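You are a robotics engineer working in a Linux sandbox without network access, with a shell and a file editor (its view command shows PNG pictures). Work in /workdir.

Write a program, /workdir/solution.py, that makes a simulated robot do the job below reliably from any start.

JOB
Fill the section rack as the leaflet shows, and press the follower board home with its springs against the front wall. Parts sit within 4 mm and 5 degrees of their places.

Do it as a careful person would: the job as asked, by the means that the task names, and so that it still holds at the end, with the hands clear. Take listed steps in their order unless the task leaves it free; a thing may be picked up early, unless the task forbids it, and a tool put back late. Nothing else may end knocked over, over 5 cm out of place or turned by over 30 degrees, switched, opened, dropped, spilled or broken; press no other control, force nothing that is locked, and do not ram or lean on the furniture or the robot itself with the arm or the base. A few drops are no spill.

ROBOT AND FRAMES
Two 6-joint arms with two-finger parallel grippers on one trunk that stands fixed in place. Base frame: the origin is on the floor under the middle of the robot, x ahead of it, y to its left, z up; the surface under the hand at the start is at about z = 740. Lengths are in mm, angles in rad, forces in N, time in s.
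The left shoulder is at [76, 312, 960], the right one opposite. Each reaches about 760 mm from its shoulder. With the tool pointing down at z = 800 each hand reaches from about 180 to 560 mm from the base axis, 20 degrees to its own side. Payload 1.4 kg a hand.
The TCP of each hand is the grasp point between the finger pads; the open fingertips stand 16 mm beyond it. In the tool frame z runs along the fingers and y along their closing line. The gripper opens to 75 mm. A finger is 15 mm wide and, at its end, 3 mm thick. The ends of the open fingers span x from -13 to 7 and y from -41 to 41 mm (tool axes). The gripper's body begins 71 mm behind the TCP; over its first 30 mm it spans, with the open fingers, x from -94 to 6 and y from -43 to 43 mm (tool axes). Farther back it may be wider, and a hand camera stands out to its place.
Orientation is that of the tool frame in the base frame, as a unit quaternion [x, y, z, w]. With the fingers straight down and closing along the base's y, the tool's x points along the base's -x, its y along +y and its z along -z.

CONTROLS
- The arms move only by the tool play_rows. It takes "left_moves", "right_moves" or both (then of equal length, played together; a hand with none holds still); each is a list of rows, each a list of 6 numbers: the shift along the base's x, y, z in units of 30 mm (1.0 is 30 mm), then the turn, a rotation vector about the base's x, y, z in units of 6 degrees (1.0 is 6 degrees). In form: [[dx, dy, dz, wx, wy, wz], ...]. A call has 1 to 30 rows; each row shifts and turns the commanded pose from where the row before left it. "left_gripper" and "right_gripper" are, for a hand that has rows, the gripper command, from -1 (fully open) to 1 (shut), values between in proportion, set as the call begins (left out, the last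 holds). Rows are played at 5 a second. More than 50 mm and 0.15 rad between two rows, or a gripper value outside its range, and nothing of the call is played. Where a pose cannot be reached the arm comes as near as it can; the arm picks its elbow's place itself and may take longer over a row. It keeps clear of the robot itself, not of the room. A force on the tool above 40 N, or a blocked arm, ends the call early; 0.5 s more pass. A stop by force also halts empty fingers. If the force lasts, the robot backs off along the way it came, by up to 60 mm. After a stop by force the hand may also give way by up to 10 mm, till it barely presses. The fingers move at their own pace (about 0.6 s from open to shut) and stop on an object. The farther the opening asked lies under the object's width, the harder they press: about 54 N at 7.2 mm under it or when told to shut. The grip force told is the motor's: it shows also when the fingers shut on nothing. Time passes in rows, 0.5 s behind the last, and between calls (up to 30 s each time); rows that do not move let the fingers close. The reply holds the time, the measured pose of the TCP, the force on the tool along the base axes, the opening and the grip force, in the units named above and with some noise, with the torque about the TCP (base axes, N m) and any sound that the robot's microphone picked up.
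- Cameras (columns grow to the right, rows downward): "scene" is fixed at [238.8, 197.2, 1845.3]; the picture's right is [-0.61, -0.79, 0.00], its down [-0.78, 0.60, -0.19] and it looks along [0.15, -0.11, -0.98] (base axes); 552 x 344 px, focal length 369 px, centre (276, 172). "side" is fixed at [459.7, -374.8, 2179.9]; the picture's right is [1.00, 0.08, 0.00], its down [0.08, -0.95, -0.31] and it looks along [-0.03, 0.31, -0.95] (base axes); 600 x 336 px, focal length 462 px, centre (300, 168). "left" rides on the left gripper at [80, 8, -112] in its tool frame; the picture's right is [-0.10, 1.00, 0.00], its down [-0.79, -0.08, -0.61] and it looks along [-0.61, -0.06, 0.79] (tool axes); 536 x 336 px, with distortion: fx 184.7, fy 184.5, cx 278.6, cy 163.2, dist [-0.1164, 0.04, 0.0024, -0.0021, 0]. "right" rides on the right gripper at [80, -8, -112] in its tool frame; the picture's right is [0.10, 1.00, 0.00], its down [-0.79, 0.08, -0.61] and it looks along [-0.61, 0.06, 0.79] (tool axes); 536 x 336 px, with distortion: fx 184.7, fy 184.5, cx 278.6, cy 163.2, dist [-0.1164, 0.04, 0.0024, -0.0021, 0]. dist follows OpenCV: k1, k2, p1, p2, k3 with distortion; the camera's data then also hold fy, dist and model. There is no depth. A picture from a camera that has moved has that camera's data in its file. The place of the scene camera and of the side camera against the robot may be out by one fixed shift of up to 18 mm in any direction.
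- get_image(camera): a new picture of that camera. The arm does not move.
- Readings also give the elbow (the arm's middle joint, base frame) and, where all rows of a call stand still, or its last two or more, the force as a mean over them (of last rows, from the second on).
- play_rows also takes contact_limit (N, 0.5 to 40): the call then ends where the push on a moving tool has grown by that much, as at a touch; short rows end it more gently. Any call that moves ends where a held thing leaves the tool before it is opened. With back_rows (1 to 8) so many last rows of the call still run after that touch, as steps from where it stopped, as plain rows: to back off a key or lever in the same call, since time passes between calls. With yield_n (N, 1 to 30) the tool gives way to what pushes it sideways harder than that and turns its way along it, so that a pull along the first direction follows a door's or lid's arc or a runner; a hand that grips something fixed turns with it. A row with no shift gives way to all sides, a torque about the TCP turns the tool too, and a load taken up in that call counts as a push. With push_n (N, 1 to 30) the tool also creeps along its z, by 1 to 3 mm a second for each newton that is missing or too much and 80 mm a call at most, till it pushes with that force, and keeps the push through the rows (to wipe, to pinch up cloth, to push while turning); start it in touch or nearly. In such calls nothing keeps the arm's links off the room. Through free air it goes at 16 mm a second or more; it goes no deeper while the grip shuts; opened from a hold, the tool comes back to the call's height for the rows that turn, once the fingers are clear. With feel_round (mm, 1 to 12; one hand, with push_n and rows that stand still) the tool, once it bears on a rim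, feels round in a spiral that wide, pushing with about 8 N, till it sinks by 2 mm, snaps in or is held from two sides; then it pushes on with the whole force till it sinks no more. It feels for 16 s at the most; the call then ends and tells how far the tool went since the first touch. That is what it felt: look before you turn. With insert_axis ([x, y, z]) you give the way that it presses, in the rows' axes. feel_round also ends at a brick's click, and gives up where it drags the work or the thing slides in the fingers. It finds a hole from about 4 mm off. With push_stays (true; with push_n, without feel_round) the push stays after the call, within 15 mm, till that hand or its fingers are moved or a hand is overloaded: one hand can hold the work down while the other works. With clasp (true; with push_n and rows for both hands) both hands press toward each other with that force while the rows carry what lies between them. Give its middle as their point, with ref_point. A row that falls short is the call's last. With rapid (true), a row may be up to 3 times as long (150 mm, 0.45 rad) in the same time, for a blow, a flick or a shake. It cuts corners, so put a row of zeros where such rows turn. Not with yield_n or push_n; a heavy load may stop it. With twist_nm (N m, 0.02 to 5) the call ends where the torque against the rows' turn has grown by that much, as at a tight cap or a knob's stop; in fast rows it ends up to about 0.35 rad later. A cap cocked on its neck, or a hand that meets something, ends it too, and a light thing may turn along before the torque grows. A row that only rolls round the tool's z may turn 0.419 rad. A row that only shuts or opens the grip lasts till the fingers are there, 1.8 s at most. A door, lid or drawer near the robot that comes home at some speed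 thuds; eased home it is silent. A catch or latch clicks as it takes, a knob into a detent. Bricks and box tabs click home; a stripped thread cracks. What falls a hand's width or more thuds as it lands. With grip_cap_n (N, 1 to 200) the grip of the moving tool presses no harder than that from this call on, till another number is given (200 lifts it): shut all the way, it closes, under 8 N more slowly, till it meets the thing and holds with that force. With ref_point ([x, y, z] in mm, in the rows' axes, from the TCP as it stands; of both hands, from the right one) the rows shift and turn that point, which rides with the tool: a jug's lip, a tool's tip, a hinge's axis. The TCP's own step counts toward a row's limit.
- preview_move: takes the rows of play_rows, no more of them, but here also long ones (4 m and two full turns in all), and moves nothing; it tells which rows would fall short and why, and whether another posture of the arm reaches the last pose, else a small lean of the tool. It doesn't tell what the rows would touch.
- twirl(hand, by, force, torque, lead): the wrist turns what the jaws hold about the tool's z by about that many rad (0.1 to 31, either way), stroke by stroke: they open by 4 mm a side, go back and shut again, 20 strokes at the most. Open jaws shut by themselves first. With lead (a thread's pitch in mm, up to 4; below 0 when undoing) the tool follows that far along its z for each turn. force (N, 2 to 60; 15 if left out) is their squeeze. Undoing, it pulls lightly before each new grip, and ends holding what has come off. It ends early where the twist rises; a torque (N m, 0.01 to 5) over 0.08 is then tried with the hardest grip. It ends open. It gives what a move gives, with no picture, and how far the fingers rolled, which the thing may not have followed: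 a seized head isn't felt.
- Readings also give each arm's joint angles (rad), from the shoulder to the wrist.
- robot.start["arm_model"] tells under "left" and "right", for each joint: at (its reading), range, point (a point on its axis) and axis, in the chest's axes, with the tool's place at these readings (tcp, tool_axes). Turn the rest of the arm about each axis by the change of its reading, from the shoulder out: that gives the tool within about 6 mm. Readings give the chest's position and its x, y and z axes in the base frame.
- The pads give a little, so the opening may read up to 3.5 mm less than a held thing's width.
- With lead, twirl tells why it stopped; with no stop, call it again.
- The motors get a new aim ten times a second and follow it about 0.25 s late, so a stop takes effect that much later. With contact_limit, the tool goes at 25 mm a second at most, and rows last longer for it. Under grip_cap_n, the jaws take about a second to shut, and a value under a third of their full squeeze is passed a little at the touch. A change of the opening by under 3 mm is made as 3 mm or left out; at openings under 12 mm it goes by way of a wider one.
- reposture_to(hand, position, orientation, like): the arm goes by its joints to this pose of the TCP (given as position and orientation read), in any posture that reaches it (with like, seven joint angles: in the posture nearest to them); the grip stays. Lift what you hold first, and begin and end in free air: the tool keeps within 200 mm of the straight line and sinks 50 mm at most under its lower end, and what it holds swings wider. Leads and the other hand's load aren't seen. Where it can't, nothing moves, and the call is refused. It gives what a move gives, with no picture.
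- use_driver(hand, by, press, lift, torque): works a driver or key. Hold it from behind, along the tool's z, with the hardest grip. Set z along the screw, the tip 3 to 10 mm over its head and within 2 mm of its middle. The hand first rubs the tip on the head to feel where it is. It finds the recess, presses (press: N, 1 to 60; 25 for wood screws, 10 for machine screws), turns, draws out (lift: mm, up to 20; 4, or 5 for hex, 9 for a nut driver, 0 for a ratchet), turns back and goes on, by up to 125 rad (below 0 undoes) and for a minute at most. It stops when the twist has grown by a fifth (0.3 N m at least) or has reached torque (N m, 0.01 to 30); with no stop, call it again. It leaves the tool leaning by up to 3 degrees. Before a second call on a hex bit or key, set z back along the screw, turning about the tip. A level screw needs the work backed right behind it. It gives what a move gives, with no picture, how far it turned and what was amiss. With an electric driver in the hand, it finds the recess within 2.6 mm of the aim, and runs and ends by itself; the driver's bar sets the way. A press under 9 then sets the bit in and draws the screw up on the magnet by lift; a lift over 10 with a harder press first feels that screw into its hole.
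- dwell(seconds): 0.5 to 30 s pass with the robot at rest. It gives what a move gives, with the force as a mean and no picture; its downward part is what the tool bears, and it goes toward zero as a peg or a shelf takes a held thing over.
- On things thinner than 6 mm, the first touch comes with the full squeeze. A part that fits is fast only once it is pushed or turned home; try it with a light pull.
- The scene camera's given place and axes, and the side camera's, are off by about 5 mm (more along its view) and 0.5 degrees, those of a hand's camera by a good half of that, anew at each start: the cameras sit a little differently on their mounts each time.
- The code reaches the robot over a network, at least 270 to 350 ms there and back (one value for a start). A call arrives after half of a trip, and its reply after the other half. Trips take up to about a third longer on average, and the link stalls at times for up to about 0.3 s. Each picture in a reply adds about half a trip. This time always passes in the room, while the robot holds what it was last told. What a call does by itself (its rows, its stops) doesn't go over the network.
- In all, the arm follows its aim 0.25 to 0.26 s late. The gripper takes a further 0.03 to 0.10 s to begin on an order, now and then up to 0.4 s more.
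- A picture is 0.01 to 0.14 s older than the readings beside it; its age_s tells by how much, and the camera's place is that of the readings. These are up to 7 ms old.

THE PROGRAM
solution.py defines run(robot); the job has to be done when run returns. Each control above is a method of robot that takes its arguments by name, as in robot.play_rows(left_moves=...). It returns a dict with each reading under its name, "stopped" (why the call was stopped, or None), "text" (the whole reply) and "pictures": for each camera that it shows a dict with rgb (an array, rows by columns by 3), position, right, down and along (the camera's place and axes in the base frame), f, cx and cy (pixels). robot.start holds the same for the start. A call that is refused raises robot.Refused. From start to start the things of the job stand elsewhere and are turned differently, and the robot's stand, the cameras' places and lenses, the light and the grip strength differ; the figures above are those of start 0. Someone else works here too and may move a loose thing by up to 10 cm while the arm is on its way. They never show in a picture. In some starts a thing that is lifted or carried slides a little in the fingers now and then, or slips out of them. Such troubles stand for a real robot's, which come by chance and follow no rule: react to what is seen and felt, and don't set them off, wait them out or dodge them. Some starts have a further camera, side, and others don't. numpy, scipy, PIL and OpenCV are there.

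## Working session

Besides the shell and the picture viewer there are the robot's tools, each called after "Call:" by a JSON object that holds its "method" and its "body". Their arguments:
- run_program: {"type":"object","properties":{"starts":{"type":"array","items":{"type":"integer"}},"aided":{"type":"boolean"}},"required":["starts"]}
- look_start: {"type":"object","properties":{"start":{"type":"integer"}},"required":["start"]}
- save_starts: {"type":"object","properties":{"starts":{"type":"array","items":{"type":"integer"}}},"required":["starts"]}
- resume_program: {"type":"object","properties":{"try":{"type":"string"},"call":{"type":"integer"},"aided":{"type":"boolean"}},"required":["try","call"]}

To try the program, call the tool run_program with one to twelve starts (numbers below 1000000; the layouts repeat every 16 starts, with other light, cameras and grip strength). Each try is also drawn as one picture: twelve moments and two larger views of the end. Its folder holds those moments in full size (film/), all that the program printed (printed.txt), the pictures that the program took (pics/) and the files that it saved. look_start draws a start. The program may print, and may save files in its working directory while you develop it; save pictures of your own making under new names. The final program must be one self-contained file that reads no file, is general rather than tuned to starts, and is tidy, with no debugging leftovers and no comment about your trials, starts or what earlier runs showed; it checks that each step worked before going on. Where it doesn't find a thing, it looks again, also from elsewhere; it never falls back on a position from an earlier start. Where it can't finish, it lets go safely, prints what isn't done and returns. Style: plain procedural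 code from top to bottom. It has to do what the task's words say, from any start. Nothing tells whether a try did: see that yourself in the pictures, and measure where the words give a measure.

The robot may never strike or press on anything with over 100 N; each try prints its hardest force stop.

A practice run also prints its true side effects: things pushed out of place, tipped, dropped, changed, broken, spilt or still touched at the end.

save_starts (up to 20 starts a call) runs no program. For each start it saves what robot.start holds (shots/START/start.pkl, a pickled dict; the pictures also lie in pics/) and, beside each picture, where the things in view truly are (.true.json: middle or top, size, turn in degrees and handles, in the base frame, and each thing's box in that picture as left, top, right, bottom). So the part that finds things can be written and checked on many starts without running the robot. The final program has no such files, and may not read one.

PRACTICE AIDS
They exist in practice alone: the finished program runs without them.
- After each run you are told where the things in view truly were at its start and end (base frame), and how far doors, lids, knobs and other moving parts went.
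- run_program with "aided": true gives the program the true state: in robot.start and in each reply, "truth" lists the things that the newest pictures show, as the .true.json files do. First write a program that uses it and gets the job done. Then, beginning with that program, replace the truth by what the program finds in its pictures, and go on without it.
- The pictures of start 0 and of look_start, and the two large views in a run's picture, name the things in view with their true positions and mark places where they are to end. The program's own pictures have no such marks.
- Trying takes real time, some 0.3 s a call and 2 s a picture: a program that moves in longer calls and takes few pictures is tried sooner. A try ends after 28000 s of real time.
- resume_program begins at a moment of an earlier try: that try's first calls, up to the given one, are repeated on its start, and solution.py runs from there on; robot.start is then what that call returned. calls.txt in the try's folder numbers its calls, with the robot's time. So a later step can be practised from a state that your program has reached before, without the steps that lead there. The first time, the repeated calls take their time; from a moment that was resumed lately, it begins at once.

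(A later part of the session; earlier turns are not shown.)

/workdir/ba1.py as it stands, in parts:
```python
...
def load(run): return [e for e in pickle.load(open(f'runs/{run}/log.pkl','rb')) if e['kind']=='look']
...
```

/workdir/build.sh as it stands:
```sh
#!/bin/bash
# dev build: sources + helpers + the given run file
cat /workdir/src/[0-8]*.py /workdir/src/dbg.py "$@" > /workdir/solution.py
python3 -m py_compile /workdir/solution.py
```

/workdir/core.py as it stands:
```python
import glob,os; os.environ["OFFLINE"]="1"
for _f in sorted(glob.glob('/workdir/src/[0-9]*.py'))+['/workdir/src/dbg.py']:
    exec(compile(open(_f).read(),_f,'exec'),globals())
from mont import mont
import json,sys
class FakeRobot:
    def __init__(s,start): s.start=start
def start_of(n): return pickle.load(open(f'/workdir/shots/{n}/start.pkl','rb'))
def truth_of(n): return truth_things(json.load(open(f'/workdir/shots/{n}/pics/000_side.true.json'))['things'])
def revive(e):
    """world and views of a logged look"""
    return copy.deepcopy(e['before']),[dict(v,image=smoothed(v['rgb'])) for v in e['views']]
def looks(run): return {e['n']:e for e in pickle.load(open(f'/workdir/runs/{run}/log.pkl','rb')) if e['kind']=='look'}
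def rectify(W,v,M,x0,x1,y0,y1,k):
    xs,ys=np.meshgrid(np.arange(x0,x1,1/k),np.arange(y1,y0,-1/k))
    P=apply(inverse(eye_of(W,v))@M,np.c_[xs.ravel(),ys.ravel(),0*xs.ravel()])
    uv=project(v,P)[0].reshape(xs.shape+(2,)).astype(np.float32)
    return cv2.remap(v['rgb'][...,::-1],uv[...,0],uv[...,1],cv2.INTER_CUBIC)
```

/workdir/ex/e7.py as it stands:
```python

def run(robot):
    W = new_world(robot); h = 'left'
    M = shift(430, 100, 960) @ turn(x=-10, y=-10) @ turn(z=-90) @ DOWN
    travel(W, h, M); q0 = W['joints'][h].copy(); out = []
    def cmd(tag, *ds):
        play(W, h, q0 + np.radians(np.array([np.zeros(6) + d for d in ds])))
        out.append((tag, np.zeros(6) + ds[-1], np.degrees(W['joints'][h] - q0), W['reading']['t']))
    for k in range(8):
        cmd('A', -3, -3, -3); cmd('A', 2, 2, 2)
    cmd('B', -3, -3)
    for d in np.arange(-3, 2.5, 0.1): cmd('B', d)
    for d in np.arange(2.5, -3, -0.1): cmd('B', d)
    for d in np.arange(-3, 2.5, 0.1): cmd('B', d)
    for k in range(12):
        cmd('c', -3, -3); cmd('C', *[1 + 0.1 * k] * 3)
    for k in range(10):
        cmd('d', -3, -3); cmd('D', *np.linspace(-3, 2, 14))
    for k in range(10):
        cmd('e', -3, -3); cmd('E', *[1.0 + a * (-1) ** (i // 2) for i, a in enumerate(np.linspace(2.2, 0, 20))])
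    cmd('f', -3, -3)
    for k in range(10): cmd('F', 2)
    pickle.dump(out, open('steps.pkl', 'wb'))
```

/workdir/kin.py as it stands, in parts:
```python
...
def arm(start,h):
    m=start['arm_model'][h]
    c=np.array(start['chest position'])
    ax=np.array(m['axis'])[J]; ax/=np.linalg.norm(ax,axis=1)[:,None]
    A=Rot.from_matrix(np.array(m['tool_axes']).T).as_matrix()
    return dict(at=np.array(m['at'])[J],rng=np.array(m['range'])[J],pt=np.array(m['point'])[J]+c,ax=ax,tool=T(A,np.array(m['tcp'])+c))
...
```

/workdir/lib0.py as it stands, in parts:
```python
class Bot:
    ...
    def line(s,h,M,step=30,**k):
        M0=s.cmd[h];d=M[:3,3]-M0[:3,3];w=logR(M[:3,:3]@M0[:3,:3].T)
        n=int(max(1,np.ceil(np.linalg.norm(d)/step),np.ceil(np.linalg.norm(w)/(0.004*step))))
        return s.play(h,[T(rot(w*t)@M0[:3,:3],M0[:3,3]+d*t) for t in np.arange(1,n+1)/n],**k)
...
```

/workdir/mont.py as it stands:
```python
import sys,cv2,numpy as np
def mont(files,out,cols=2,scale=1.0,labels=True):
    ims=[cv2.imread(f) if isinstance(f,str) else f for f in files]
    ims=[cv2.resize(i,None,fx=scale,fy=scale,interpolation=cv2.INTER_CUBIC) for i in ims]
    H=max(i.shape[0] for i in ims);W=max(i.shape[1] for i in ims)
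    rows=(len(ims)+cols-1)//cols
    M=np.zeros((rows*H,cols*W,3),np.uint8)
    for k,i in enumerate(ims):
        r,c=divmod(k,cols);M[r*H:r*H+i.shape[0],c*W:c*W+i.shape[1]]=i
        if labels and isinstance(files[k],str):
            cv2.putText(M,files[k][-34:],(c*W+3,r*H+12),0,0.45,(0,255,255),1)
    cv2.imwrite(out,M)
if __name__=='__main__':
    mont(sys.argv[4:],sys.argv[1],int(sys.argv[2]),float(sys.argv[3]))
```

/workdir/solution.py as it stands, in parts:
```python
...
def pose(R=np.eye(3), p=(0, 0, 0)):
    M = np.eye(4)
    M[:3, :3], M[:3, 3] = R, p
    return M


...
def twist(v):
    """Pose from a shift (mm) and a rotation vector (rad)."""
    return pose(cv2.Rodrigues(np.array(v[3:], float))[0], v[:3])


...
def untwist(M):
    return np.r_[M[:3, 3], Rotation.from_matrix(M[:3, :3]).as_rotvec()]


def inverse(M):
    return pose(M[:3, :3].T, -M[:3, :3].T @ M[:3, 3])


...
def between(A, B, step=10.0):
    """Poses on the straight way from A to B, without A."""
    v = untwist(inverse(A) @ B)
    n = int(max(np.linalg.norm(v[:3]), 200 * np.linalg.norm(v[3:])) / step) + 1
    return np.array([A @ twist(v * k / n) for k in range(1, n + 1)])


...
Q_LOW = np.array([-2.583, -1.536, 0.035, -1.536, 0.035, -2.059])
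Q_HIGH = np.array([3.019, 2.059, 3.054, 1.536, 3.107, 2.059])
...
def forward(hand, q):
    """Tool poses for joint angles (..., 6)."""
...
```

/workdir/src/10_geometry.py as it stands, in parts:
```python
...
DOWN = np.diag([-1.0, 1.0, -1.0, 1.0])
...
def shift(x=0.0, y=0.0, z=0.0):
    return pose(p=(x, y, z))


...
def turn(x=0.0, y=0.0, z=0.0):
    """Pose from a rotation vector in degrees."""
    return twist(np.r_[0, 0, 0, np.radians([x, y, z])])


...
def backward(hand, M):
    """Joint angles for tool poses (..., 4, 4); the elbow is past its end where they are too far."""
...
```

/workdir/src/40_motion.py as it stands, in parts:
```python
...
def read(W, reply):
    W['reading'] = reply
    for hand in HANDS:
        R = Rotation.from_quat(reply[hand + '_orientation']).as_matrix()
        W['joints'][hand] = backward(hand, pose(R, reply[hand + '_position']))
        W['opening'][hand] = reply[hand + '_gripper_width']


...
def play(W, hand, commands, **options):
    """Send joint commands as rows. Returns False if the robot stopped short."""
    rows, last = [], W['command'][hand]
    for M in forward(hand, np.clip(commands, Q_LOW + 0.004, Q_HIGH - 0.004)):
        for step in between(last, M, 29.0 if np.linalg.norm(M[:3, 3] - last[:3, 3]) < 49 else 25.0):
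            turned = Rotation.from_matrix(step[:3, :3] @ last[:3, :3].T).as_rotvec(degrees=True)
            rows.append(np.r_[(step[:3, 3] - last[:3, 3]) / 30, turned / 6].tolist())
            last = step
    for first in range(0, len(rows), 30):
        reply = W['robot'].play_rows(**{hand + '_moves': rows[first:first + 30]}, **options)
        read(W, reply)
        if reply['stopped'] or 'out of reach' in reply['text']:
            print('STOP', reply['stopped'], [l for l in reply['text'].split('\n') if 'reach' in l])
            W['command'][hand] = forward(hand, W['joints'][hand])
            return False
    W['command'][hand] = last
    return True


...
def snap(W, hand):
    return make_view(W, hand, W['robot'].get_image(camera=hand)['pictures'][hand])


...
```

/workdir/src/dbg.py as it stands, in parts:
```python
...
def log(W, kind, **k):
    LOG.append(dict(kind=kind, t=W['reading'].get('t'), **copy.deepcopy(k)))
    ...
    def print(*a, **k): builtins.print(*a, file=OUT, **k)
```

```bash
cd /workdir && python3 - <<'E'
import pickle,numpy as np,cv2
np.set_printoptions(suppress=True,linewidth=200,precision=2)
im=np.full((900,1500,3),255,np.uint8)
for r,s in enumerate((14,13)):
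    o=pickle.load(open(f'runs/013_start{s}/steps.pkl','rb'))
    for tag in 'AcCdDeEF':
        A=np.array([x[1]-x[2] for x in o if x[0]==tag]); 
        if tag=='A': print('A-',A[2::2].mean(0),A[2::2].std(0)); A=A[1::2]
        print(s,tag,A.mean(0),A.std(0))
        if tag in 'F' and r==0: print(A)
    B=[x for x in o if x[0]=='B']
    for j in range(6):
        x0,y0=(j%3)*500+250,(r*2+j//3)*225+112
        P=np.array([(x0+b[1][j]*70,y0-(b[1][j]-b[2][j])*55) for b in B[1:]])
        cv2.line(im,(x0-240,y0),(x0+240,y0),(200,200,200));cv2.line(im,(x0-240,y0-55),(x0+240,y0-55),(230,230,230));cv2.line(im,(x0-240,y0+55),(x0+240,y0+55),(230,230,230))
        for seg,c in ((P[:55],(255,0,0)),(P[54:110],(0,150,0)),(P[109:],(0,0,255))): cv2.polylines(im,[seg.astype(np.int32)],False,c,1,cv2.LINE_AA)
        cv2.putText(im,f's{s} J{j+1}',(x0-240,y0-90),0,.5,(0,0,0))
cv2.imwrite('v/a.png',im)
E
```

```text
A- [-0.32 -1.52 -0.65 -0.98 -0.68 -0.64] [0.06 0.22 0.41 0.18 0.13 0.17]
14 A [0.39 1.03 0.75 0.6  0.76 0.6 ] [0.08 0.12 0.18 0.15 0.06 0.11]
14 c [-0.25 -1.6  -0.7  -1.   -0.69 -0.72] [0.1  0.22 0.27 0.11 0.13 0.14]
14 C [0.39 1.02 0.82 0.56 0.76 0.59] [0.06 0.14 0.21 0.16 0.11 0.11]
14 d [-0.28 -1.43 -0.62 -1.25 -0.63 -0.51] [0.12 0.23 0.34 0.25 0.16 0.12]
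14 D [0.5  1.59 0.78 0.4  0.86 0.8 ] [0.05 0.24 0.19 0.17 0.08 0.11]
14 e [ 0.02 -1.28  0.11 -2.02 -0.43 -0.11] [0.13 0.28 0.57 0.35 0.09 0.33]
14 E [ 0.25  0.06  0.59 -1.11  0.29  0.67] [0.09 0.19 0.3  0.22 0.07 0.26]
14 F [ 0.8   1.35  1.69 -0.59  1.    2.02] [0.03 0.05 0.08 0.1  0.11 0.11]
[[ 0.85  1.49  1.68 -0.32  1.32  2.31]
 [ 0.82  1.3   1.84 -0.69  0.96  1.91]
 [ 0.81  1.32  1.79 -0.65  0.96  1.91]
 [ 0.81  1.34  1.74 -0.62  0.97  1.99]
 [ 0.8   1.36  1.69 -0.58  0.97  1.98]
 [ 0.8   1.38  1.61 -0.53  0.96  1.97]
 [ 0.83  1.3   1.73 -0.71  1.06  2.08]
 [ 0.78  1.32  1.65 -0.63  0.94  2.04]
 [ 0.77  1.34  1.6  -0.6   0.94  2.03]
 [ 0.76  1.36  1.55 -0.57  0.94  2.02]]
A- [-0.4  -1.43 -0.92 -0.95 -0.66 -0.72] [0.05 0.19 0.42 0.29 0.12 0.16]
13 A [0.35 1.08 0.7  0.8  0.67 0.54] [0.1  0.12 0.2  0.11 0.11 0.14]
13 c [-0.36 -1.52 -0.8  -1.01 -0.67 -0.77] [0.07 0.21 0.34 0.18 0.07 0.1 ]
13 C [0.32 1.04 0.73 0.87 0.65 0.58] [0.1  0.19 0.36 0.21 0.13 0.14]
13 d [-0.43 -1.93  0.2  -1.79 -0.76 -0.75] [0.1  0.21 0.5  0.34 0.13 0.15]
13 D [0.43 0.93 1.8  0.16 0.75 0.82] [0.05 0.2  0.62 0.49 0.1  0.11]
13 e [-0.53 -2.56  1.69 -2.71 -0.81 -0.59] [0.12 0.32 0.44 0.24 0.13 0.07]
13 E [-0.19 -1.33  2.5  -1.88 -0.05  0.14] [0.08 0.32 0.3  0.1  0.11 0.1 ]
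13 F [ 0.15 -0.27  3.26 -1.16  0.63  1.01] [0.03 0.05 0.09 0.13 0.09 0.15]
```

View /workdir/v/a.png

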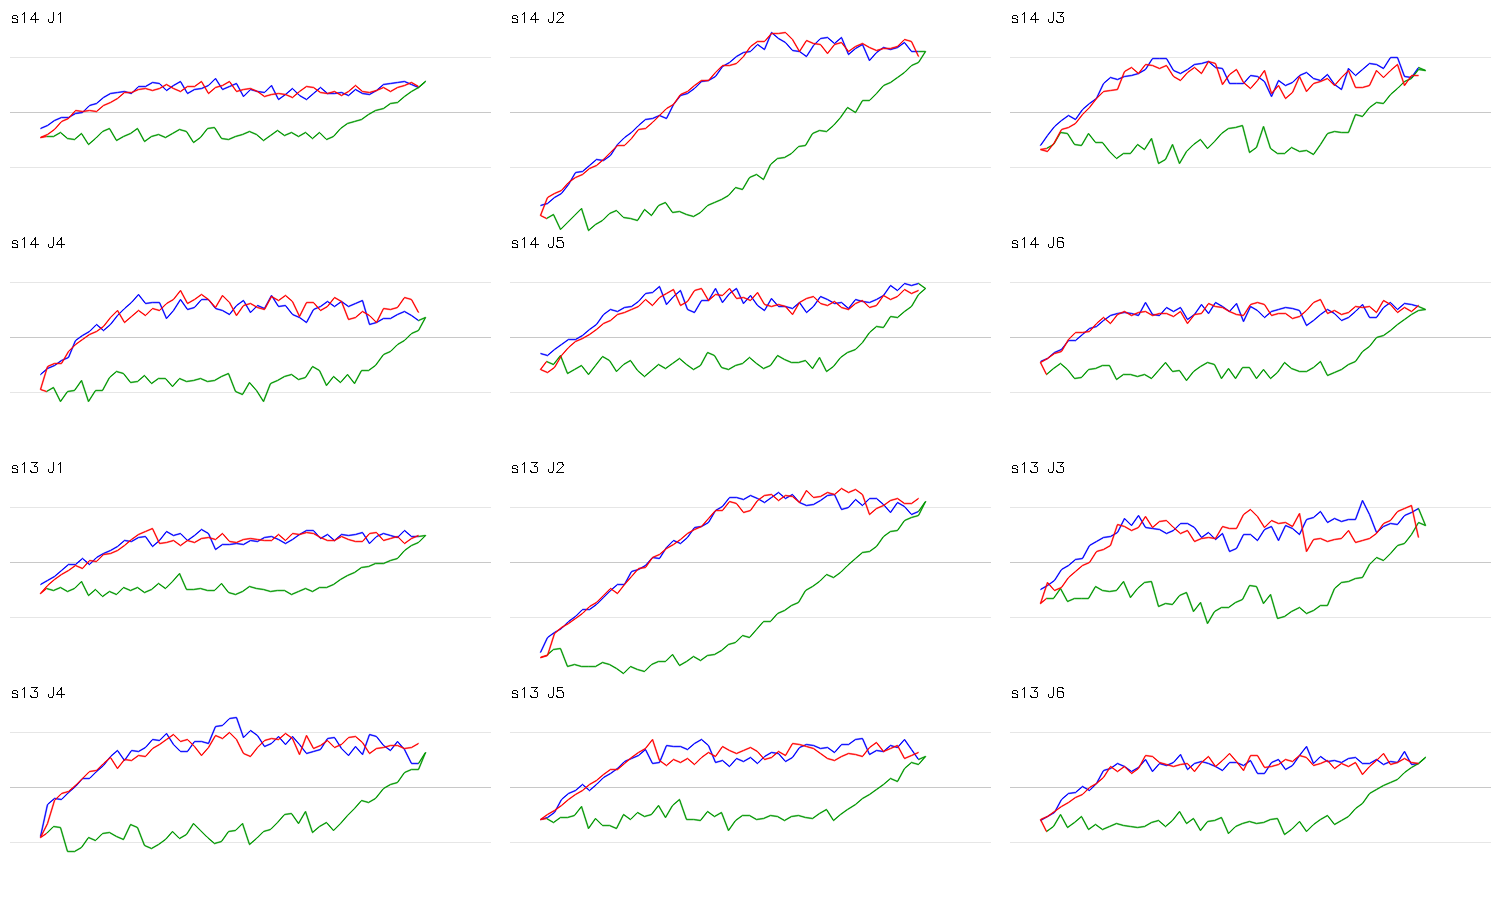

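```bash
cd /workdir && ls runs/013_start13; head -c 1500 runs/013_start13/calls.txt; echo; sed -n '230,232p' runs/013_start13/calls.txt | cut -c1-1200; cat runs/013_start13/out.txt | head
```

```text
calls.txt
film
film.png
out.txt
pics
printed.txt
solution.py
steps.pkl
1 4.7 s play_rows
2 6.4 s play_rows
3 8.4 s play_rows
4 10.5 s play_rows
5 12.6 s play_rows
6 14.7 s play_rows
7 16.8 s play_rows
8 18.9 s play_rows
9 20.9 s play_rows
10 23.0 s play_rows
11 25.1 s play_rows
12 27.2 s play_rows
13 29.2 s play_rows
14 31.4 s play_rows
15 33.5 s play_rows
16 35.6 s play_rows
17 37.7 s play_rows
18 39.7 s play_rows
19 40.8 s play_rows
20 41.9 s play_rows
21 43.0 s play_rows
22 44.0 s play_rows
23 45.1 s play_rows
24 46.2 s play_rows
25 47.2 s play_rows
26 48.3 s play_rows
27 49.3 s play_rows
28 50.5 s play_rows
29 51.5 s play_rows
30 52.6 s play_rows
31 53.6 s play_rows
32 54.7 s play_rows
33 55.8 s play_rows
34 57.0 s play_rows
35 58.1 s play_rows
36 59.2 s play_rows
37 60.2 s play_rows
38 61.3 s play_rows
39 62.3 s play_rows
40 63.5 s play_rows
41 64.5 s play_rows
42 65.7 s play_rows
43 66.8 s play_rows
44 67.9 s play_rows
45 69.0 s play_rows
46 70.1 s play_rows
47 71.3 s play_rows
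48 72.3 s play_rows
49 73.4 s play_rows
50 74.5 s play_rows
51 75.6 s play_rows
52 76.6 s play_rows
53 77.7 s play_rows
54 78.8 s play_rows
55 79.9 s play_rows
56 81.0 s play_rows
57 82.1 s play_rows
58 83.2 s play_rows
59 84.2 s play_rows
60 85.5 s play_rows
61 86.5 s play_rows
62 87.6 s play_rows
63 88.7 s play_rows
64 89.8 s play_rows
65 90.8 s play_rows
66 91.8 s play_rows
67 93.0 s play_rows
68 94.0 s play_rows
69 95.0 s play_rows
70 96.1 s play_rows
71 97.2 s play_rows
72 98.2 s play_rows
73 99.3 s play_rows
74 100.3 s play_rows
75 101.4 s play_rows
76 102.5 s
230 330.5 s play_rows
231 337.4 s play_rows
232 339.1 s play_rows
```

```bash
cd /workdir && python3 - <<'E'
from core import *
s=start_of(13)
for k,v in s.items():
    if k not in('pictures','text','arm_model','truth'): print(k,repr(v))
print({k:v for k,v in s['pictures']['left'].items() if k!='rgb'})
print(s['arm_model']['left'])
E
cat > ex/e8.py <<'E'

def run(robot):
    def go(row, calls):
        for _ in range(calls): r = robot.play_rows(left_moves=[row] * 30)
        print(row, calls, r['left_position'], r['left_orientation'], r['left_joint angles'])
        return r
    go([0.02, 0, -0.02, 0, 0.02, 0], 1)
    go([0.004, 0, -0.004, 0, 0.004, 0], 5)
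    go([0.006, 0, -0.006, 0, 0.006, 0], 5)
    go([0.0004, 0, -0.0004, 0, 0.0004, 0], 10)
    r = go([0.0014, 0, -0.0014, 0, 0.0014, 0], 10)
    print(r['text'])
    for k in range(8):
        r = robot.dwell(seconds=0.5); print(r['left_position'], r['left_orientation'], r['left_joint angles'])
    for k in range(3):
        r = robot.get_image(camera='left'); print({k: v for k, v in r['pictures']['left'].items() if k in ('position', 'right', 'down', 'along')})
E
./build.sh ex/common.py ex/e8.py
```

```text
stopped None
t 0.0
left_position [306.0, 133.0, 1002.5]
left_orientation [0.006, 1.0, -0.002, 0.001]
left_wrist_force [-0.1, 0.9, 0.4]
left_wrist_torque [0.0, -0.04, 0.02]
left_gripper_width 75.0
left_grasp_force 0.0
left_joint angles [0.524, 0.243, 0.0, 1.463, 1.433, 1.569, 0.511]
left_elbow [132.1, 258.1, 1215.9]
right_position [306.0, -301.0, 997.9]
right_orientation [-0.011, 1.0, -0.007, 0.0]
right_wrist_force [-0.1, 0.1, -1.1]
right_wrist_torque [-0.01, 0.01, -0.02]
right_gripper_width 75.0
right_grasp_force 0.1
right_joint angles [0.007, 0.068, 0.0, 1.684, 1.388, 1.585, -0.014]
right_elbow [98.1, -300.0, 1223.0]
chest position [-0.1, -0.1, 960.1]
chest axes [[1.0, 0.0, 0.0], [0.0, 1.0, 0.0], [0.0, 0.0, 1.0]]
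{'position': array([ 225.8,  141.3, 1113.3]), 'right': array([ 0.11,  0.99, -0.  ]), 'down': array([ 0.79, -0.08,  0.61]), 'along': array([ 0.61, -0.07, -0.79]), 'f': 184.7, 'cx': 278.6, 'cy': 163.2, 'fy': 184.5, 'dist': array([-0.12,  0.04,  0.  , -0.  ,  0.  ]), 'model': 'radial', 'age_s': 0.11}
{'at': [0.52342, 0.24243, 0.0, 1.46276, 1.43292, 1.5687, 0.51208], 'range': [[-2.58309, 3.01942], [-1.53589, 2.05949], [0.0, 0.0], [0.03491, 3.05433], [-1.53589, 1.53589], [0.03491, 3.10669], [-2.05949, 2.05949]], 'point': [[60.0, 300.0, -40.9], [77.3, 290.0, 0.0], [77.3, 290.0, 0.0], [132.2, 258.3, 256.3], [349.4, 132.9, 282.9], [383.9, 113.0, 209.1], [349.7, 132.7, 173.6]], 'axis': [[0.0, 0.0, -1.0], [0.4999, 0.8661, 0.0], [0.0, 0.0, 0.0], [0.4999, 0.8661, 0.0], [0.4999, 0.8661, 0.0], [0.8661, -0.4999, 0.0035], [-0.002, 0.0036, 1.0]], 'slides': [False, False, False, False, False, False, False], 'tcp': [306.0, 132.7, 42.5], 'tool_axes': [[-0.9999, 0.0113, -0.002], [0.0114, 0.9999, -0.0036], [0.002, -0.0036, -1.0]]}
```

Call:
{"method": "run_program", "body": {"starts": [14], "aided": true}}

```text
start 14: the program ran to its end; ended at 223 s after 42 calls; force stops 0; side effects: none; picture: runs/014_start14/film.png
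truly, at the start (base frame, mm): section rack middle [400.0, -49.0, 798.0], turned -92.0 degrees; separator middle [425.0, 339.0, 792.0], turned 0.0 degrees; separator middle [425.0, 306.0, 792.0], turned 0.0 degrees; separator middle [425.0, 271.0, 792.0], turned 0.0 degrees; comb section middle [505.0, 185.0, 794.0], turned -96.0 degrees; comb section middle [517.0, -300.0, 794.0], turned -90.0 degrees; comb section middle [429.0, 167.0, 794.0], turned -94.0 degrees; comb section middle [439.0, -274.0, 794.0], turned -79.0 degrees; comb section middle [350.0, 168.0, 794.0], turned -82.0 degrees; comb section middle [355.0, -303.0, 794.0], turned -86.0 degrees; comb section middle [233.0, 193.0, 794.0], turned -93.0 degrees; comb section middle [241.0, -267.0, 794.0], turned -98.0 degrees; sprung follower board middle [425.0, -404.0, 802.0], turned -180.0 degrees
truly, at the end (base frame, mm): section rack middle [400.0, -49.0, 798.0], turned -92.0 degrees; separator middle [425.0, 339.0, 792.0], turned 0.0 degrees; separator middle [425.0, 306.0, 792.0], turned 0.0 degrees; separator middle [425.0, 271.0, 792.0], turned 0.0 degrees; comb section middle [505.0, 185.0, 794.0], turned -96.0 degrees; comb section middle [517.0, -300.0, 794.0], turned -90.0 degrees; comb section middle [429.0, 167.0, 794.0], turned -94.0 degrees; comb section middle [439.0, -274.0, 794.0], turned -79.0 degrees; comb section middle [350.0, 168.0, 794.0], turned -82.0 degrees; comb section middle [355.0, -303.0, 794.0], turned -86.0 degrees; comb section middle [233.0, 193.0, 794.0], turned -93.0 degrees; comb section middle [241.0, -267.0, 794.0], turned -98.0 degrees; sprung follower board middle [425.0, -404.0, 802.0], turned -180.0 degrees
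```

```bash
cd /workdir && cat runs/014_start14/out.txt
```

```text
[0.02, 0, -0.02, 0, 0.02, 0] 1 [295.5, 428.2, 981.5] [-0.003, 0.999, -0.005, -0.039] [-0.419, 0.204, 0.0, 1.609, 1.405, 1.592, -0.412]
[0.004, 0, -0.004, 0, 0.004, 0] 5 [311.2, 428.3, 967.7] [-0.003, 0.998, -0.003, -0.061] [-0.389, 0.298, 0.0, 1.559, 1.401, 1.613, -0.382]
[0.006, 0, -0.006, 0, 0.006, 0] 5 [345.4, 430.0, 938.1] [-0.003, 0.994, 0.0, -0.109] [-0.344, 0.518, 0.0, 1.395, 1.433, 1.642, -0.33]
[0.0004, 0, -0.0004, 0, 0.0004, 0] 10 [348.6, 429.9, 938.2] [-0.002, 0.994, 0.002, -0.108] [-0.339, 0.527, 0.0, 1.379, 1.436, 1.646, -0.328]
[0.0014, 0, -0.0014, 0, 0.0014, 0] 10 [347.0, 430.0, 938.4] [-0.003, 0.991, 0.002, -0.131] [-0.335, 0.565, 0.0, 1.339, 1.484, 1.66, -0.318]
t: 211.4
left_position: [347.0, 430.0, 938.4]
left_orientation: [-0.003, 0.991, 0.002, -0.131]
left_wrist_force: [-1.9, -0.4, -0.6]
left_wrist_torque: [-0.01, -0.07, 0.0]
left_gripper_width: 74.9
left_grasp_force: 0.1
left_joint angles: [-0.335, 0.565, 0.0, 1.339, 1.484, 1.66, -0.318]
left_elbow: [211.9, 352.9, 1183.1]
right_position: [279.3, -180.2, 1001.5]
right_orientation: [-0.009, 1.0, 0.005, -0.002]
right_wrist_force: [-0.2, -0.3, -0.9]
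right_wrist_torque: [-0.02, 0.01, 0.03]
right_gripper_width: 74.9
right_grasp_force: 0.1
right_joint angles: [0.422, 0.068, 0.0, 1.672, 1.401, 1.559, 0.405]
right_elbow: [95.3, -284.0, 1223.0]
left joints allow a turn about the tool's z of: [1.745, -2.443]
chest position: [0.1, -0.1, 960.2]
chest axes: [[1.0, 0.0, 0.0], [0.0, 1.0, 0.0], [0.0, 0.0, 1.0]]
[347.1, 430.0, 938.4] [-0.003, 0.991, 0.002, -0.131] [-0.335, 0.565, 0.0, 1.339, 1.484, 1.66, -0.318]
[347.1, 430.0, 938.4] [-0.002, 0.991, 0.002, -0.131] [-0.335, 0.565, 0.0, 1.339, 1.484, 1.66, -0.318]
[347.2, 429.8, 938.5] [-0.002, 0.991, 0.002, -0.131] [-0.335, 0.565, 0.0, 1.339, 1.484, 1.66, -0.318]
[347.3, 429.8, 938.5] [-0.002, 0.991, 0.002, -0.131] [-0.335, 0.565, 0.0, 1.339, 1.484, 1.66, -0.318]
[347.3, 429.7, 938.5] [-0.002, 0.991, 0.002, -0.131] [-0.335, 0.565, 0.0, 1.337, 1.484, 1.66, -0.318]
[347.4, 429.7, 938.5] [-0.002, 0.991, 0.002, -0.131] [-0.333, 0.565, 0.0, 1.337, 1.484, 1.66, -0.318]
[347.5, 429.7, 938.5] [-0.002, 0.991, 0.002, -0.131] [-0.333, 0.567, 0.0, 1.337, 1.485, 1.66, -0.318]
[347.5, 429.7, 938.5] [-0.002, 0.991, 0.002, -0.131] [-0.333, 0.567, 0.0, 1.337, 1.485, 1.66, -0.318]
{'position': array([ 299.1,  437. , 1066.3]), 'right': array([ 0.09,  1.  , -0.02]), 'down': array([ 0.92, -0.07,  0.39]), 'along': array([ 0.38, -0.05, -0.92])}
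{'position': array([ 299.1,  437. , 1066.3]), 'right': array([ 0.09,  1.  , -0.02]), 'down': array([ 0.92, -0.07,  0.39]), 'along': array([ 0.38, -0.05, -0.92])}
{'position': array([ 299.1,  437. , 1066.3]), 'right': array([ 0.09,  1.  , -0.02]), 'down': array([ 0.92, -0.07,  0.39]), 'along': array([ 0.38, -0.05, -0.92])}
```

```bash
cd /workdir && python3 - <<'E'
from core import *
L=pickle.load(open('runs/012_start0/log.pkl','rb'))
F=[e for e in L if e['kind']=='follow']
for e in F[-40:-22]: print(e['n'],np.degrees(e['goal']).round(1),np.degrees(e['end']-e['goal']).round(2),e['way'],np.degrees(e['lead']).round(1).ravel())
np.set_printoptions(precision=7); print(start_of(13)['pictures']['left']['along'],start_of(13)['pictures']['left']['position'])
E
```

```text
18 [ 34.5  41.1  56.9  57.  107.6  32.9] [ 0.04 -0.41 -0.71  1.1   0.07  0.1 ] [ 1. -1.  1. -1.  1.  1.] [-0.1 -0.9  1.4 -0.4 -0.3 -0.2 -0.  -0.9  0.3 -0.7 -0.1 -0.3]
26 [ 33.6  45.6  53.   59.3 105.1  32.7] [-0.14 -1.19 -1.02 -0.03  0.19 -0.53] [-1.  1. -1.  1. -1. -1.] [-0.1 -0.9  1.4 -0.4 -0.3 -0.2 -0.  -0.9  0.3 -0.7 -0.1 -0.3]
3 [ 33.4  45.   48.5  62.2 105.3  32.1] [-0.08 -0.25  0.45 -0.19  0.24 -0.01] [ 0.  1. -1.  1.  0.  0.] [-0.1 -0.9  1.4 -0.4 -0.3 -0.2 -0.  -0.9  0.3 -0.7 -0.1 -0.3]
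1 [ 35.2  40.4  55.9  57.5 108.3  33. ] [ 0.42 -0.24  0.12  0.11  0.09  0.3 ] [ 1. -1.  1. -1.  1.  1.] [-0.1 -0.9  1.4 -0.4 -0.3 -0.2 -0.  -0.9  0.3 -0.7 -0.1 -0.3]
1 [ 35.2  40.3  56.1  57.4 108.4  33. ] [ 0.13 -0.08 -0.17  0.28  0.01  0.16] [-1.  1.  0. -1.  0. -1.] [-0.1 -0.8  1.4 -0.5 -0.3 -0.2 -0.3 -0.9  0.2 -0.7 -0.1 -0.5]
1 [ 35.3  40.3  55.9  57.5 109.6  33.1] [ 0.03 -0.11 -0.03 -0.36  0.23  0.07] [ 0.  1.  0. -1.  1.  0.] [-0.2 -0.8  1.4 -0.7 -0.3 -0.2 -0.3 -0.8  0.2 -0.7 -0.1 -0.5]
1 [ 35.4  40.1  56.4  57.1 109.7  33.2] [-0.04  0.2  -0.27  0.05  0.01 -0.06] [ 0. -1.  1.  0. -1.  0.] [-0.2 -0.8  1.4 -0.5 -0.3 -0.2 -0.3 -0.7  0.2 -0.7 -0.3 -0.5]
18 [ 35.1  39.1  60.7  53.3 109.   33.1] [-0.    0.29 -0.51  0.62 -0.23  0.06] [-1. -1.  1. -1. -1. -1.] [-0.2 -0.9  1.4 -0.5 -0.3 -0.2 -0.3 -0.7  0.4 -0.7 -0.3 -0.5]
26 [ 34.2  43.3  57.5  55.2 106.7  32.9] [-0.19 -0.15 -0.26  0.51 -0.08  0.07] [-1.  1. -1.  1. -1. -1.] [-0.2 -0.9  1.4 -0.5 -0.3 -0.2 -0.3 -0.7  0.4 -0.7 -0.3 -0.5]
5 [ 34.   44.   50.1  62.  106.6  33. ] [ 0.    0.32 -0.78  0.86  0.15  0.03] [ 0.  1. -1.  1.  0.  0.] [-0.2 -0.9  1.4 -0.5 -0.3 -0.2 -0.3 -0.7  0.4 -0.7 -0.3 -0.5]
2 [ 35.1  38.6  59.   55.  109.5  33. ] [-0.2  -0.57  0.89 -0.23 -0.09  0.09] [ 1. -1.  1. -1.  1.  0.] [-0.2 -0.9  1.4 -0.5 -0.3 -0.2 -0.3 -0.7  0.4 -0.7 -0.3 -0.5]
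1 [ 34.9  38.   59.9  54.4 109.   32.9] [-0.03  0.19 -0.36  0.68  0.02  0.09] [ 0.  0.  0. -1. -1. -1.] [-0.2 -0.6  1.4 -0.3 -0.3 -0.2 -0.1 -0.7  0.  -0.7 -0.2 -0.5]
1 [ 34.9  38.2  59.5  54.6 108.7  32.8] [ 0.02 -0.14 -0.09  0.22  0.15  0.31] [ 0.  0.  0. -1. -1. -1.] [-0.2 -0.6  1.4 -0.7 -0.3 -0.3 -0.1 -0.7  0.  -0.7 -0.2 -0.5]
1 [ 34.9  38.3  59.5  54.7 108.7  32.8] [-0.05  0.55 -0.34  0.03  0.12  0.18] [ 0.  1.  0. -1. -1. -1.] [-0.2 -0.6  1.4 -0.8 -0.4 -0.5 -0.1 -0.7  0.  -0.7 -0.2 -0.5]
1 [ 35.2  38.5  59.1  54.9 109.3  32.9] [-0.15  0.33 -0.11  0.08 -0.17 -0.35] [ 1. -1.  0.  1.  1. -1.] [-0.2 -0.6  1.4 -0.8 -0.5 -0.6 -0.1 -1.1  0.  -0.7 -0.2 -0.5]
1 [ 35.   38.6  59.   55.  109.   32.8] [-0.12  0.12  0.3  -0.4  -0.03 -0.06] [ 0. -1.  0.  0. -1.  1.] [-0.2 -0.8  1.4 -0.8 -0.5 -0.4 -0.  -1.1  0.  -0.8 -0.1 -0.5]
1 [ 34.9  38.4  59.3  54.8 108.7  32.8] [-0.07  0.34 -0.13 -0.05  0.05 -0.02] [ 0. -1.  0.  1. -1.  0.] [-0.2 -0.8  1.4 -0.8 -0.4 -0.4 -0.  -1.1  0.  -0.8 -0.1 -0.4]
1 [ 35.2  38.5  59.2  54.9 109.3  32.9] [-0.31  0.3  -0.19  0.56 -0.09 -0.11] [ 1. -1.  0.  1.  1.  1.] [-0.2 -1.   1.4 -0.8 -0.5 -0.4 -0.  -1.1  0.  -0.7 -0.1 -0.4]
[ 0.6095 -0.0697 -0.7896] [ 225.8  141.3 1113.3]
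```

View /workdir/runs/012_start13/ov_043.jpg

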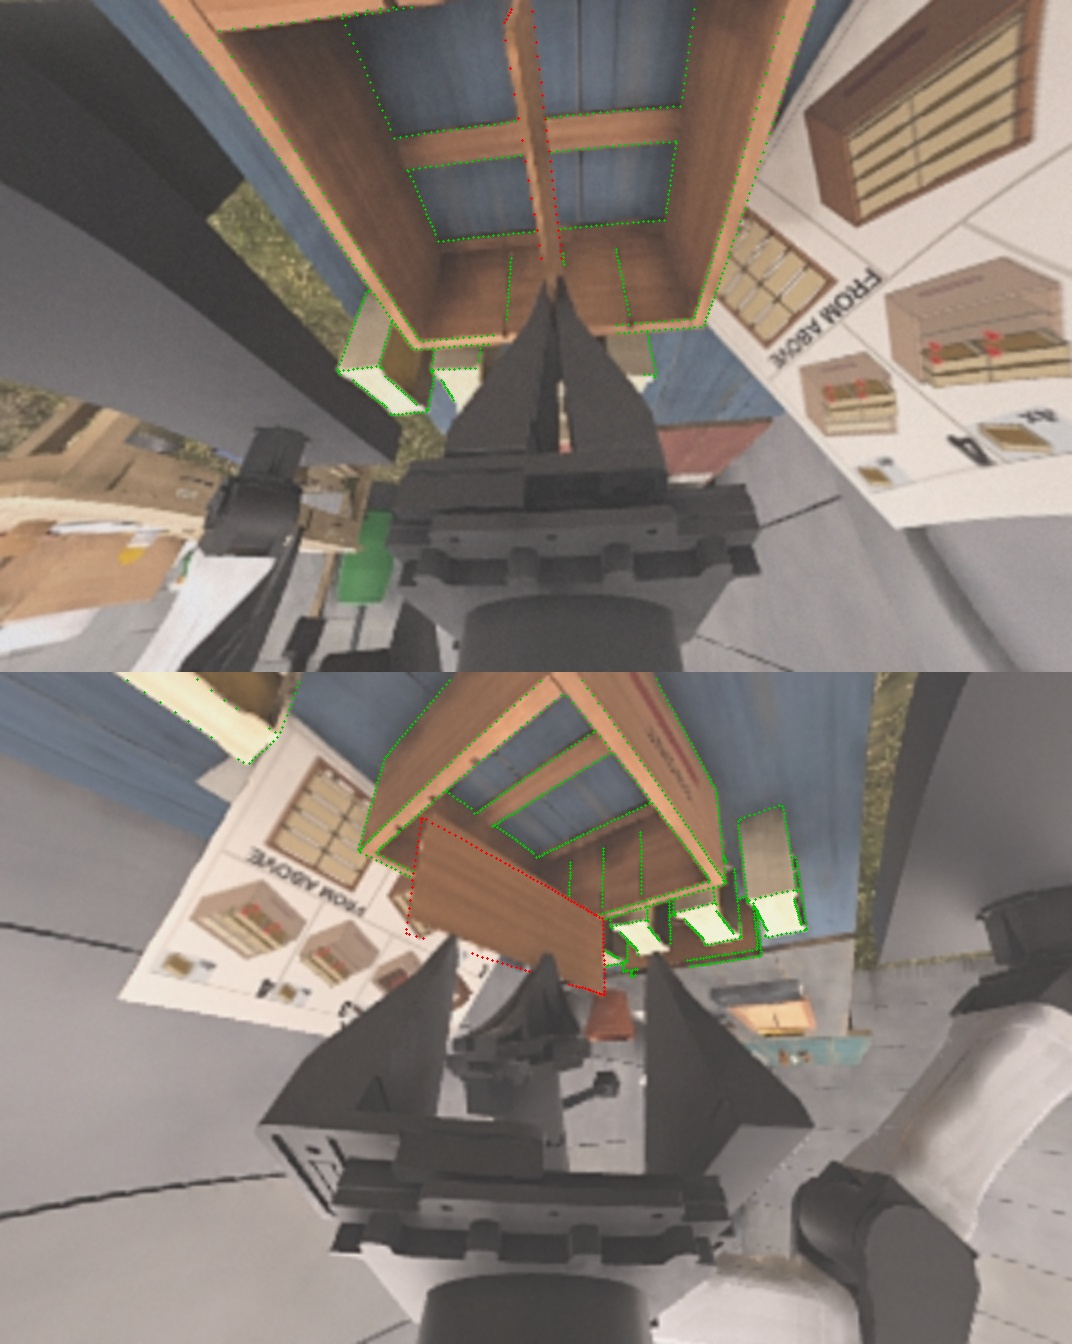

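```bash
cd /workdir && python3 - <<'E'
p='src/40_motion.py';s=open(p).read()
a=s.index("    rows, last = [], W['command'][hand]");b=s.index("    for first in range(0, len(rows), 30):")
s=s[:a]+'''    rows, last = [], W['command'][hand]
    for M in forward(hand, np.clip(commands, Q_LOW + 0.004, Q_HIGH - 0.004)):
        for step in between(last, M, 29.0 if np.linalg.norm(M[:3, 3] - last[:3, 3]) < 49 else 25.0):
            # the robot takes rows to 0.1 mm and 0.0001 rad
            moved = np.round(step[:3, 3] - last[:3, 3], 1)
            turned = np.round(untwist(step @ inverse(last))[3:], 4)
            rows.append(np.r_[moved / 30, np.degrees(turned) / 6].tolist())
            last = pose(twist(np.r_[0, 0, 0, turned])[:3, :3] @ last[:3, :3], last[:3, 3] + moved)
'''+s[b:]
open(p,'w').write(s)
E
./build.sh ex/common.py ex/e7.py && sed -i 's/for d in np.arange(-3, 2.5, 0.1): cmd(.B., d)$/pass/; s/for d in np.arange(2.5, -3, -0.1): cmd(.B., d)/pass/' solution.py
```

```text
(no output)
```

Call:
{"method": "run_program", "body": {"starts": [0,13]}}

```text
start 0: the program ran to its end; ended at 237 s after 93 calls; force stops 0; side effects: none; picture: runs/015_start0/film.png
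truly, at the start (base frame, mm): section rack middle [501.0, 31.0, 798.0], turned 3.0 degrees; separator middle [475.0, 439.0, 792.0], turned 0.0 degrees; separator middle [475.0, 406.0, 792.0], turned 0.0 degrees; separator middle [475.0, 371.0, 792.0], turned 0.0 degrees; comb section middle [625.0, 242.0, 794.0], turned -67.0 degrees; comb section middle [648.0, -176.0, 794.0], turned -82.0 degrees; comb section middle [508.0, 280.0, 794.0], turned -81.0 degrees; comb section middle [498.0, -173.0, 794.0], turned -80.0 degrees; comb section middle [396.0, 282.0, 794.0], turned -97.0 degrees; comb section middle [403.0, -178.0, 794.0], turned -89.0 degrees; comb section middle [299.0, 291.0, 794.0], turned -68.0 degrees; comb section middle [306.0, -75.0, 794.0], turned -100.0 degrees; sprung follower board middle [475.0, -304.0, 802.0], turned -180.0 degrees
truly, at the end (base frame, mm): section rack middle [501.0, 31.0, 798.0], turned 3.0 degrees; separator middle [475.0, 439.0, 792.0], turned 0.0 degrees; separator middle [475.0, 406.0, 792.0], turned 0.0 degrees; separator middle [475.0, 371.0, 792.0], turned 0.0 degrees; comb section middle [625.0, 242.0, 794.0], turned -67.0 degrees; comb section middle [648.0, -176.0, 794.0], turned -82.0 degrees; comb section middle [508.0, 280.0, 794.0], turned -81.0 degrees; comb section middle [498.0, -173.0, 794.0], turned -80.0 degrees; comb section middle [396.0, 282.0, 794.0], turned -97.0 degrees; comb section middle [403.0, -178.0, 794.0], turned -89.0 degrees; comb section middle [299.0, 291.0, 794.0], turned -68.0 degrees; comb section middle [306.0, -75.0, 794.0], turned -100.0 degrees; sprung follower board middle [475.0, -304.0, 802.0], turned -180.0 degrees; leaflet middle [824.0, 113.0, 873.0], turned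 -94.0 degrees

start 13: the program ran to its end; ended at 239 s after 93 calls; force stops 0; side effects: none; picture: runs/015_start13/film.png
truly, at the start (base frame, mm): section rack middle [431.0, 11.0, 798.0], turned -87.0 degrees; separator middle [425.0, 389.0, 792.0], turned 0.0 degrees; separator middle [425.0, 356.0, 792.0], turned 0.0 degrees; separator middle [425.0, 321.0, 792.0], turned 0.0 degrees; comb section middle [521.0, 237.0, 794.0], turned -88.0 degrees; comb section middle [506.0, -247.0, 794.0], turned -99.0 degrees; comb section middle [436.0, 223.0, 794.0], turned -97.0 degrees; comb section middle [420.0, -251.0, 794.0], turned -93.0 degrees; comb section middle [346.0, 226.0, 794.0], turned -88.0 degrees; comb section middle [334.0, -218.0, 794.0], turned -90.0 degrees; comb section middle [268.0, 237.0, 794.0], turned -89.0 degrees; comb section middle [245.0, -208.0, 794.0], turned -82.0 degrees; sprung follower board middle [425.0, -354.0, 802.0], turned -180.0 degrees
truly, at the end (base frame, mm): section rack middle [431.0, 11.0, 798.0], turned -87.0 degrees; separator middle [425.0, 389.0, 792.0], turned 0.0 degrees; separator middle [425.0, 356.0, 792.0], turned 0.0 degrees; separator middle [425.0, 321.0, 792.0], turned 0.0 degrees; comb section middle [521.0, 237.0, 794.0], turned -88.0 degrees; comb section middle [506.0, -247.0, 794.0], turned -99.0 degrees; comb section middle [436.0, 223.0, 794.0], turned -97.0 degrees; comb section middle [420.0, -251.0, 794.0], turned -93.0 degrees; comb section middle [346.0, 226.0, 794.0], turned -88.0 degrees; comb section middle [334.0, -218.0, 794.0], turned -90.0 degrees; comb section middle [268.0, 237.0, 794.0], turned -89.0 degrees; comb section middle [245.0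, -208.0, 794.0], turned -82.0 degrees; sprung follower board middle [425.0, -354.0, 802.0], turned -180.0 degrees; leaflet middle [722.0, 0.0, 873.0], turned -102.0 degrees
```

```bash
cd /workdir && python3 - <<'E'
import pickle,numpy as np,cv2
np.set_printoptions(suppress=True,linewidth=200,precision=2)
for r,s in enumerate((0,13)):
    o=pickle.load(open(f'runs/015_start{s}/steps.pkl','rb'))
    for tag in 'AcCdDeEF':
        A=np.array([x[1]-x[2] for x in o if x[0]==tag]); 
        if tag=='A': print('A-',A[2::2].mean(0),A[2::2].std(0)); A=A[1::2]
        print(s,tag,A.mean(0),A.std(0))
E
```

```text
A- [-0.37 -1.28 -1.08 -0.75 -0.73 -0.66] [0.15 0.17 0.32 0.19 0.12 0.11]
0 A [0.16 1.04 0.6  0.63 0.51 0.59] [0.12 0.28 0.44 0.31 0.15 0.07]
0 c [-0.4  -1.57 -0.67 -0.87 -0.87 -0.8 ] [0.18 0.31 0.46 0.28 0.13 0.16]
0 C [0.23 0.9  0.66 0.78 0.5  0.7 ] [0.14 0.3  0.4  0.28 0.1  0.19]
0 d [-0.49 -1.43 -0.89 -0.71 -0.93 -0.8 ] [0.16 0.24 0.39 0.24 0.13 0.15]
0 D [0.29 1.16 0.81 0.69 0.61 0.91] [0.12 0.24 0.4  0.24 0.19 0.09]
0 e [-0.45 -1.6  -0.3  -1.22 -1.   -0.56] [0.12 0.36 0.45 0.27 0.18 0.16]
0 E [-0.06 -0.52  0.07 -0.21 -0.17  0.18] [0.06 0.15 0.3  0.25 0.11 0.1 ]
0 F [ 0.24  0.63  1.28 -0.06  0.38  0.8 ] [0.04 0.1  0.1  0.13 0.07 0.16]
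A- [-0.42 -1.37 -1.02 -0.91 -0.76 -0.88] [0.09 0.28 0.49 0.37 0.06 0.05]
13 A [0.31 1.03 0.69 0.84 0.63 0.69] [0.05 0.19 0.29 0.16 0.06 0.11]
13 c [-0.37 -1.41 -1.01 -0.96 -0.75 -0.76] [0.09 0.21 0.28 0.22 0.11 0.17]
13 C [0.33 1.02 0.71 0.74 0.63 0.64] [0.07 0.14 0.27 0.2  0.11 0.09]
13 d [-0.37 -1.42 -0.94 -1.05 -0.67 -0.68] [0.05 0.17 0.23 0.17 0.1  0.16]
13 D [0.41 1.21 0.94 0.89 0.79 0.74] [0.07 0.14 0.19 0.12 0.13 0.14]
13 e [-0.36 -1.24 -1.1  -0.94 -0.72 -0.7 ] [0.09 0.17 0.32 0.27 0.16 0.09]
13 E [ 0.06 -0.31 -0.16 -0.08  0.17  0.09] [0.04 0.09 0.13 0.09 0.06 0.07]
13 F [0.38 1.06 0.49 0.99 0.72 0.71] [0.03 0.06 0.07 0.07 0.11 0.14]
```

```bash
cd /workdir && python3 - <<'E'
from core import *
q0=backward('left',shift(430, 100, 960) @ turn(x=-10, y=-10) @ turn(z=-90) @ DOWN)
for r,s in enumerate((0,13)):
    o=pickle.load(open(f'runs/015_start{s}/steps.pkl','rb'))
    for tag in 'AD':
        X=[x for x in o if x[0]==tag]
        if tag=='A': X=X[1::2]
        A=np.array([x[1]-x[2] for x in X]); P=np.array([forward('left',q0+np.radians(x[2]))[:3,3]-forward('left',q0+np.radians(x[1]))[:3,3] for x in X])
        print(s,tag);print(np.c_[A-A.mean(0),P-P.mean(0)])
    X=[x for x in o if x[0]=='F'];print('F');print(np.array([np.r_[x[1]-x[2],forward('left',q0+np.radians(x[2]))[:3,3]] for x in X]))
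E
```

```text
0 A
[[-0.23  0.35 -0.71  0.45 -0.34 -0.16 -1.34  0.05 -0.67]
 [-0.04  0.16  0.04 -0.2   0.14 -0.01 -0.86 -0.23  1.13]
 [ 0.12  0.1   0.38 -0.47  0.04 -0.01  0.12  0.78  2.34]
 [-0.   -0.06 -0.06  0.06 -0.1   0.05  0.16  0.26 -0.66]
 [ 0.07  0.15 -0.68  0.44  0.03  0.1  -0.63  0.94 -2.07]
 [ 0.18 -0.6   0.55  0.05  0.17  0.05  2.46 -0.64 -1.54]
 [-0.04  0.12  0.27 -0.36  0.03 -0.   -0.47 -0.13  1.93]
 [-0.06 -0.22  0.22  0.02  0.03 -0.03  0.56 -1.04 -0.45]]
0 D
[[-0.06 -0.5   0.7  -0.42 -0.24 -0.11  1.07 -0.39 -0.08]
 [-0.08  0.17 -0.49  0.43 -0.17  0.02 -0.22  0.09 -0.89]
 [ 0.01 -0.01  0.21 -0.16  0.17 -0.01 -0.04 -0.49  0.81]
 [-0.05  0.05 -0.07  0.11 -0.05  0.03  0.07 -0.3   0.11]
 [-0.21  0.25 -0.17 -0.18 -0.25 -0.19 -1.74  0.1   0.9 ]
 [ 0.24  0.24 -0.58  0.27  0.19  0.15 -0.43  1.79 -1.1 ]
 [ 0.18 -0.12  0.35 -0.19  0.2   0.08  0.96  0.21  0.72]
 [ 0.01  0.3  -0.44  0.18  0.17 -0.01 -1.13  0.19 -0.1 ]
 [ 0.03 -0.12  0.15  0.02  0.18  0.09  0.47 -0.7  -0.18]
 [-0.06 -0.27  0.32 -0.06 -0.2  -0.04  0.97 -0.5  -0.18]]
F
[[  0.27   0.72   1.26   0.19   0.59   1.23 416.33  98.57 947.42]
 [  0.31   0.75   1.19   0.03   0.41   0.96 415.73  99.77 947.32]
 [  0.29   0.75   1.17   0.05   0.39   0.77 415.53  99.67 947.22]
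 [  0.28   0.77   1.12   0.08   0.39   0.76 415.43  99.67 947.11]
 [  0.24   0.55   1.43  -0.23   0.34   0.73 415.33  99.57 947.02]
 [  0.23   0.57   1.36  -0.18   0.34   0.73 415.23  99.57 946.81]
 [  0.22   0.52   1.4   -0.18   0.34   0.71 415.33  99.37 946.72]
 [  0.21   0.54   1.35  -0.14   0.34   0.7  415.24  99.37 946.62]
 [  0.2    0.56   1.3   -0.11   0.34   0.69 415.14  99.36 946.51]
 [  0.19   0.58   1.25  -0.08   0.34   0.69 415.04  99.36 946.41]]
13 A
[[ 0.02 -0.18  0.23 -0.07 -0.05  0.12  0.79 -0.13 -0.14]
 [ 0.04  0.03 -0.07  0.02 -0.05  0.06  0.09  0.47 -0.05]
 [-0.01 -0.32  0.36 -0.07  0.05  0.01  0.89 -0.83 -0.54]
 [-0.04  0.22 -0.42  0.3  -0.04 -0.01 -0.51  0.18 -0.36]
 [ 0.   -0.15  0.15 -0.16  0.04  0.11 -0.01 -0.03 -0.35]
 [ 0.09  0.03  0.27 -0.23  0.07 -0.14  0.28  0.28  1.35]
 [-0.05  0.09 -0.04  0.01  0.07  0.05 -0.32 -0.42  0.45]
 [-0.06  0.27 -0.48  0.2  -0.08 -0.2  -1.21  0.48 -0.36]]
13 D
[[-0.07  0.13 -0.17  0.12 -0.13 -0.34 -0.47  0.01  0.16]
 [-0.07  0.15 -0.28  0.2  -0.1  -0.02 -0.37  0.01 -0.14]
 [ 0.09 -0.08  0.12 -0.02  0.15  0.11  0.53 -0.09 -0.04]
 [ 0.06  0.03  0.    0.    0.14  0.01  0.03  0.01  0.16]
 [ 0.02 -0.02  0.11 -0.03  0.01 -0.11  0.23 -0.09  0.36]
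 [ 0.04 -0.29  0.39 -0.27 -0.03 -0.08  0.53  0.01 -0.23]
 [-0.02  0.15 -0.11  0.03 -0.07  0.19 -0.07  0.21  0.56]
 [ 0.06  0.07 -0.1  -0.06  0.13  0.09 -0.47  0.41 -0.05]
 [-0.15 -0.14  0.2  -0.07 -0.23  0.07  0.33 -0.69  0.07]
 [ 0.05 -0.   -0.17  0.09  0.12  0.08 -0.26  0.21 -0.84]]
F
[[  0.41   1.13   0.6    1.07   1.02   1.09 416.85  97.8  947.1 ]
 [  0.44   1.11   0.53   1.     0.71   0.66 416.56  99.1  946.71]
 [  0.43   1.13   0.48   1.03   0.71   0.66 416.46  99.1  946.61]
 [  0.35   1.04   0.55   0.96   0.56   0.59 416.36  99.   946.41]
 [  0.39   1.06   0.51   0.95   0.68   0.62 416.16  99.   946.31]
 [  0.37   1.04   0.47   1.01   0.68   0.6  416.17  98.9  946.01]
 [  0.37   1.06   0.42   1.05   0.68   0.6  416.07  98.9  945.91]
 [  0.35   1.1    0.34   1.09   0.69   0.75 415.97  98.9  945.81]
 [  0.38   0.99   0.48   0.92   0.79   0.77 415.87  98.9  945.61]
 [  0.32   0.91   0.55   0.83   0.64   0.72 415.77  98.9  945.51]]
```

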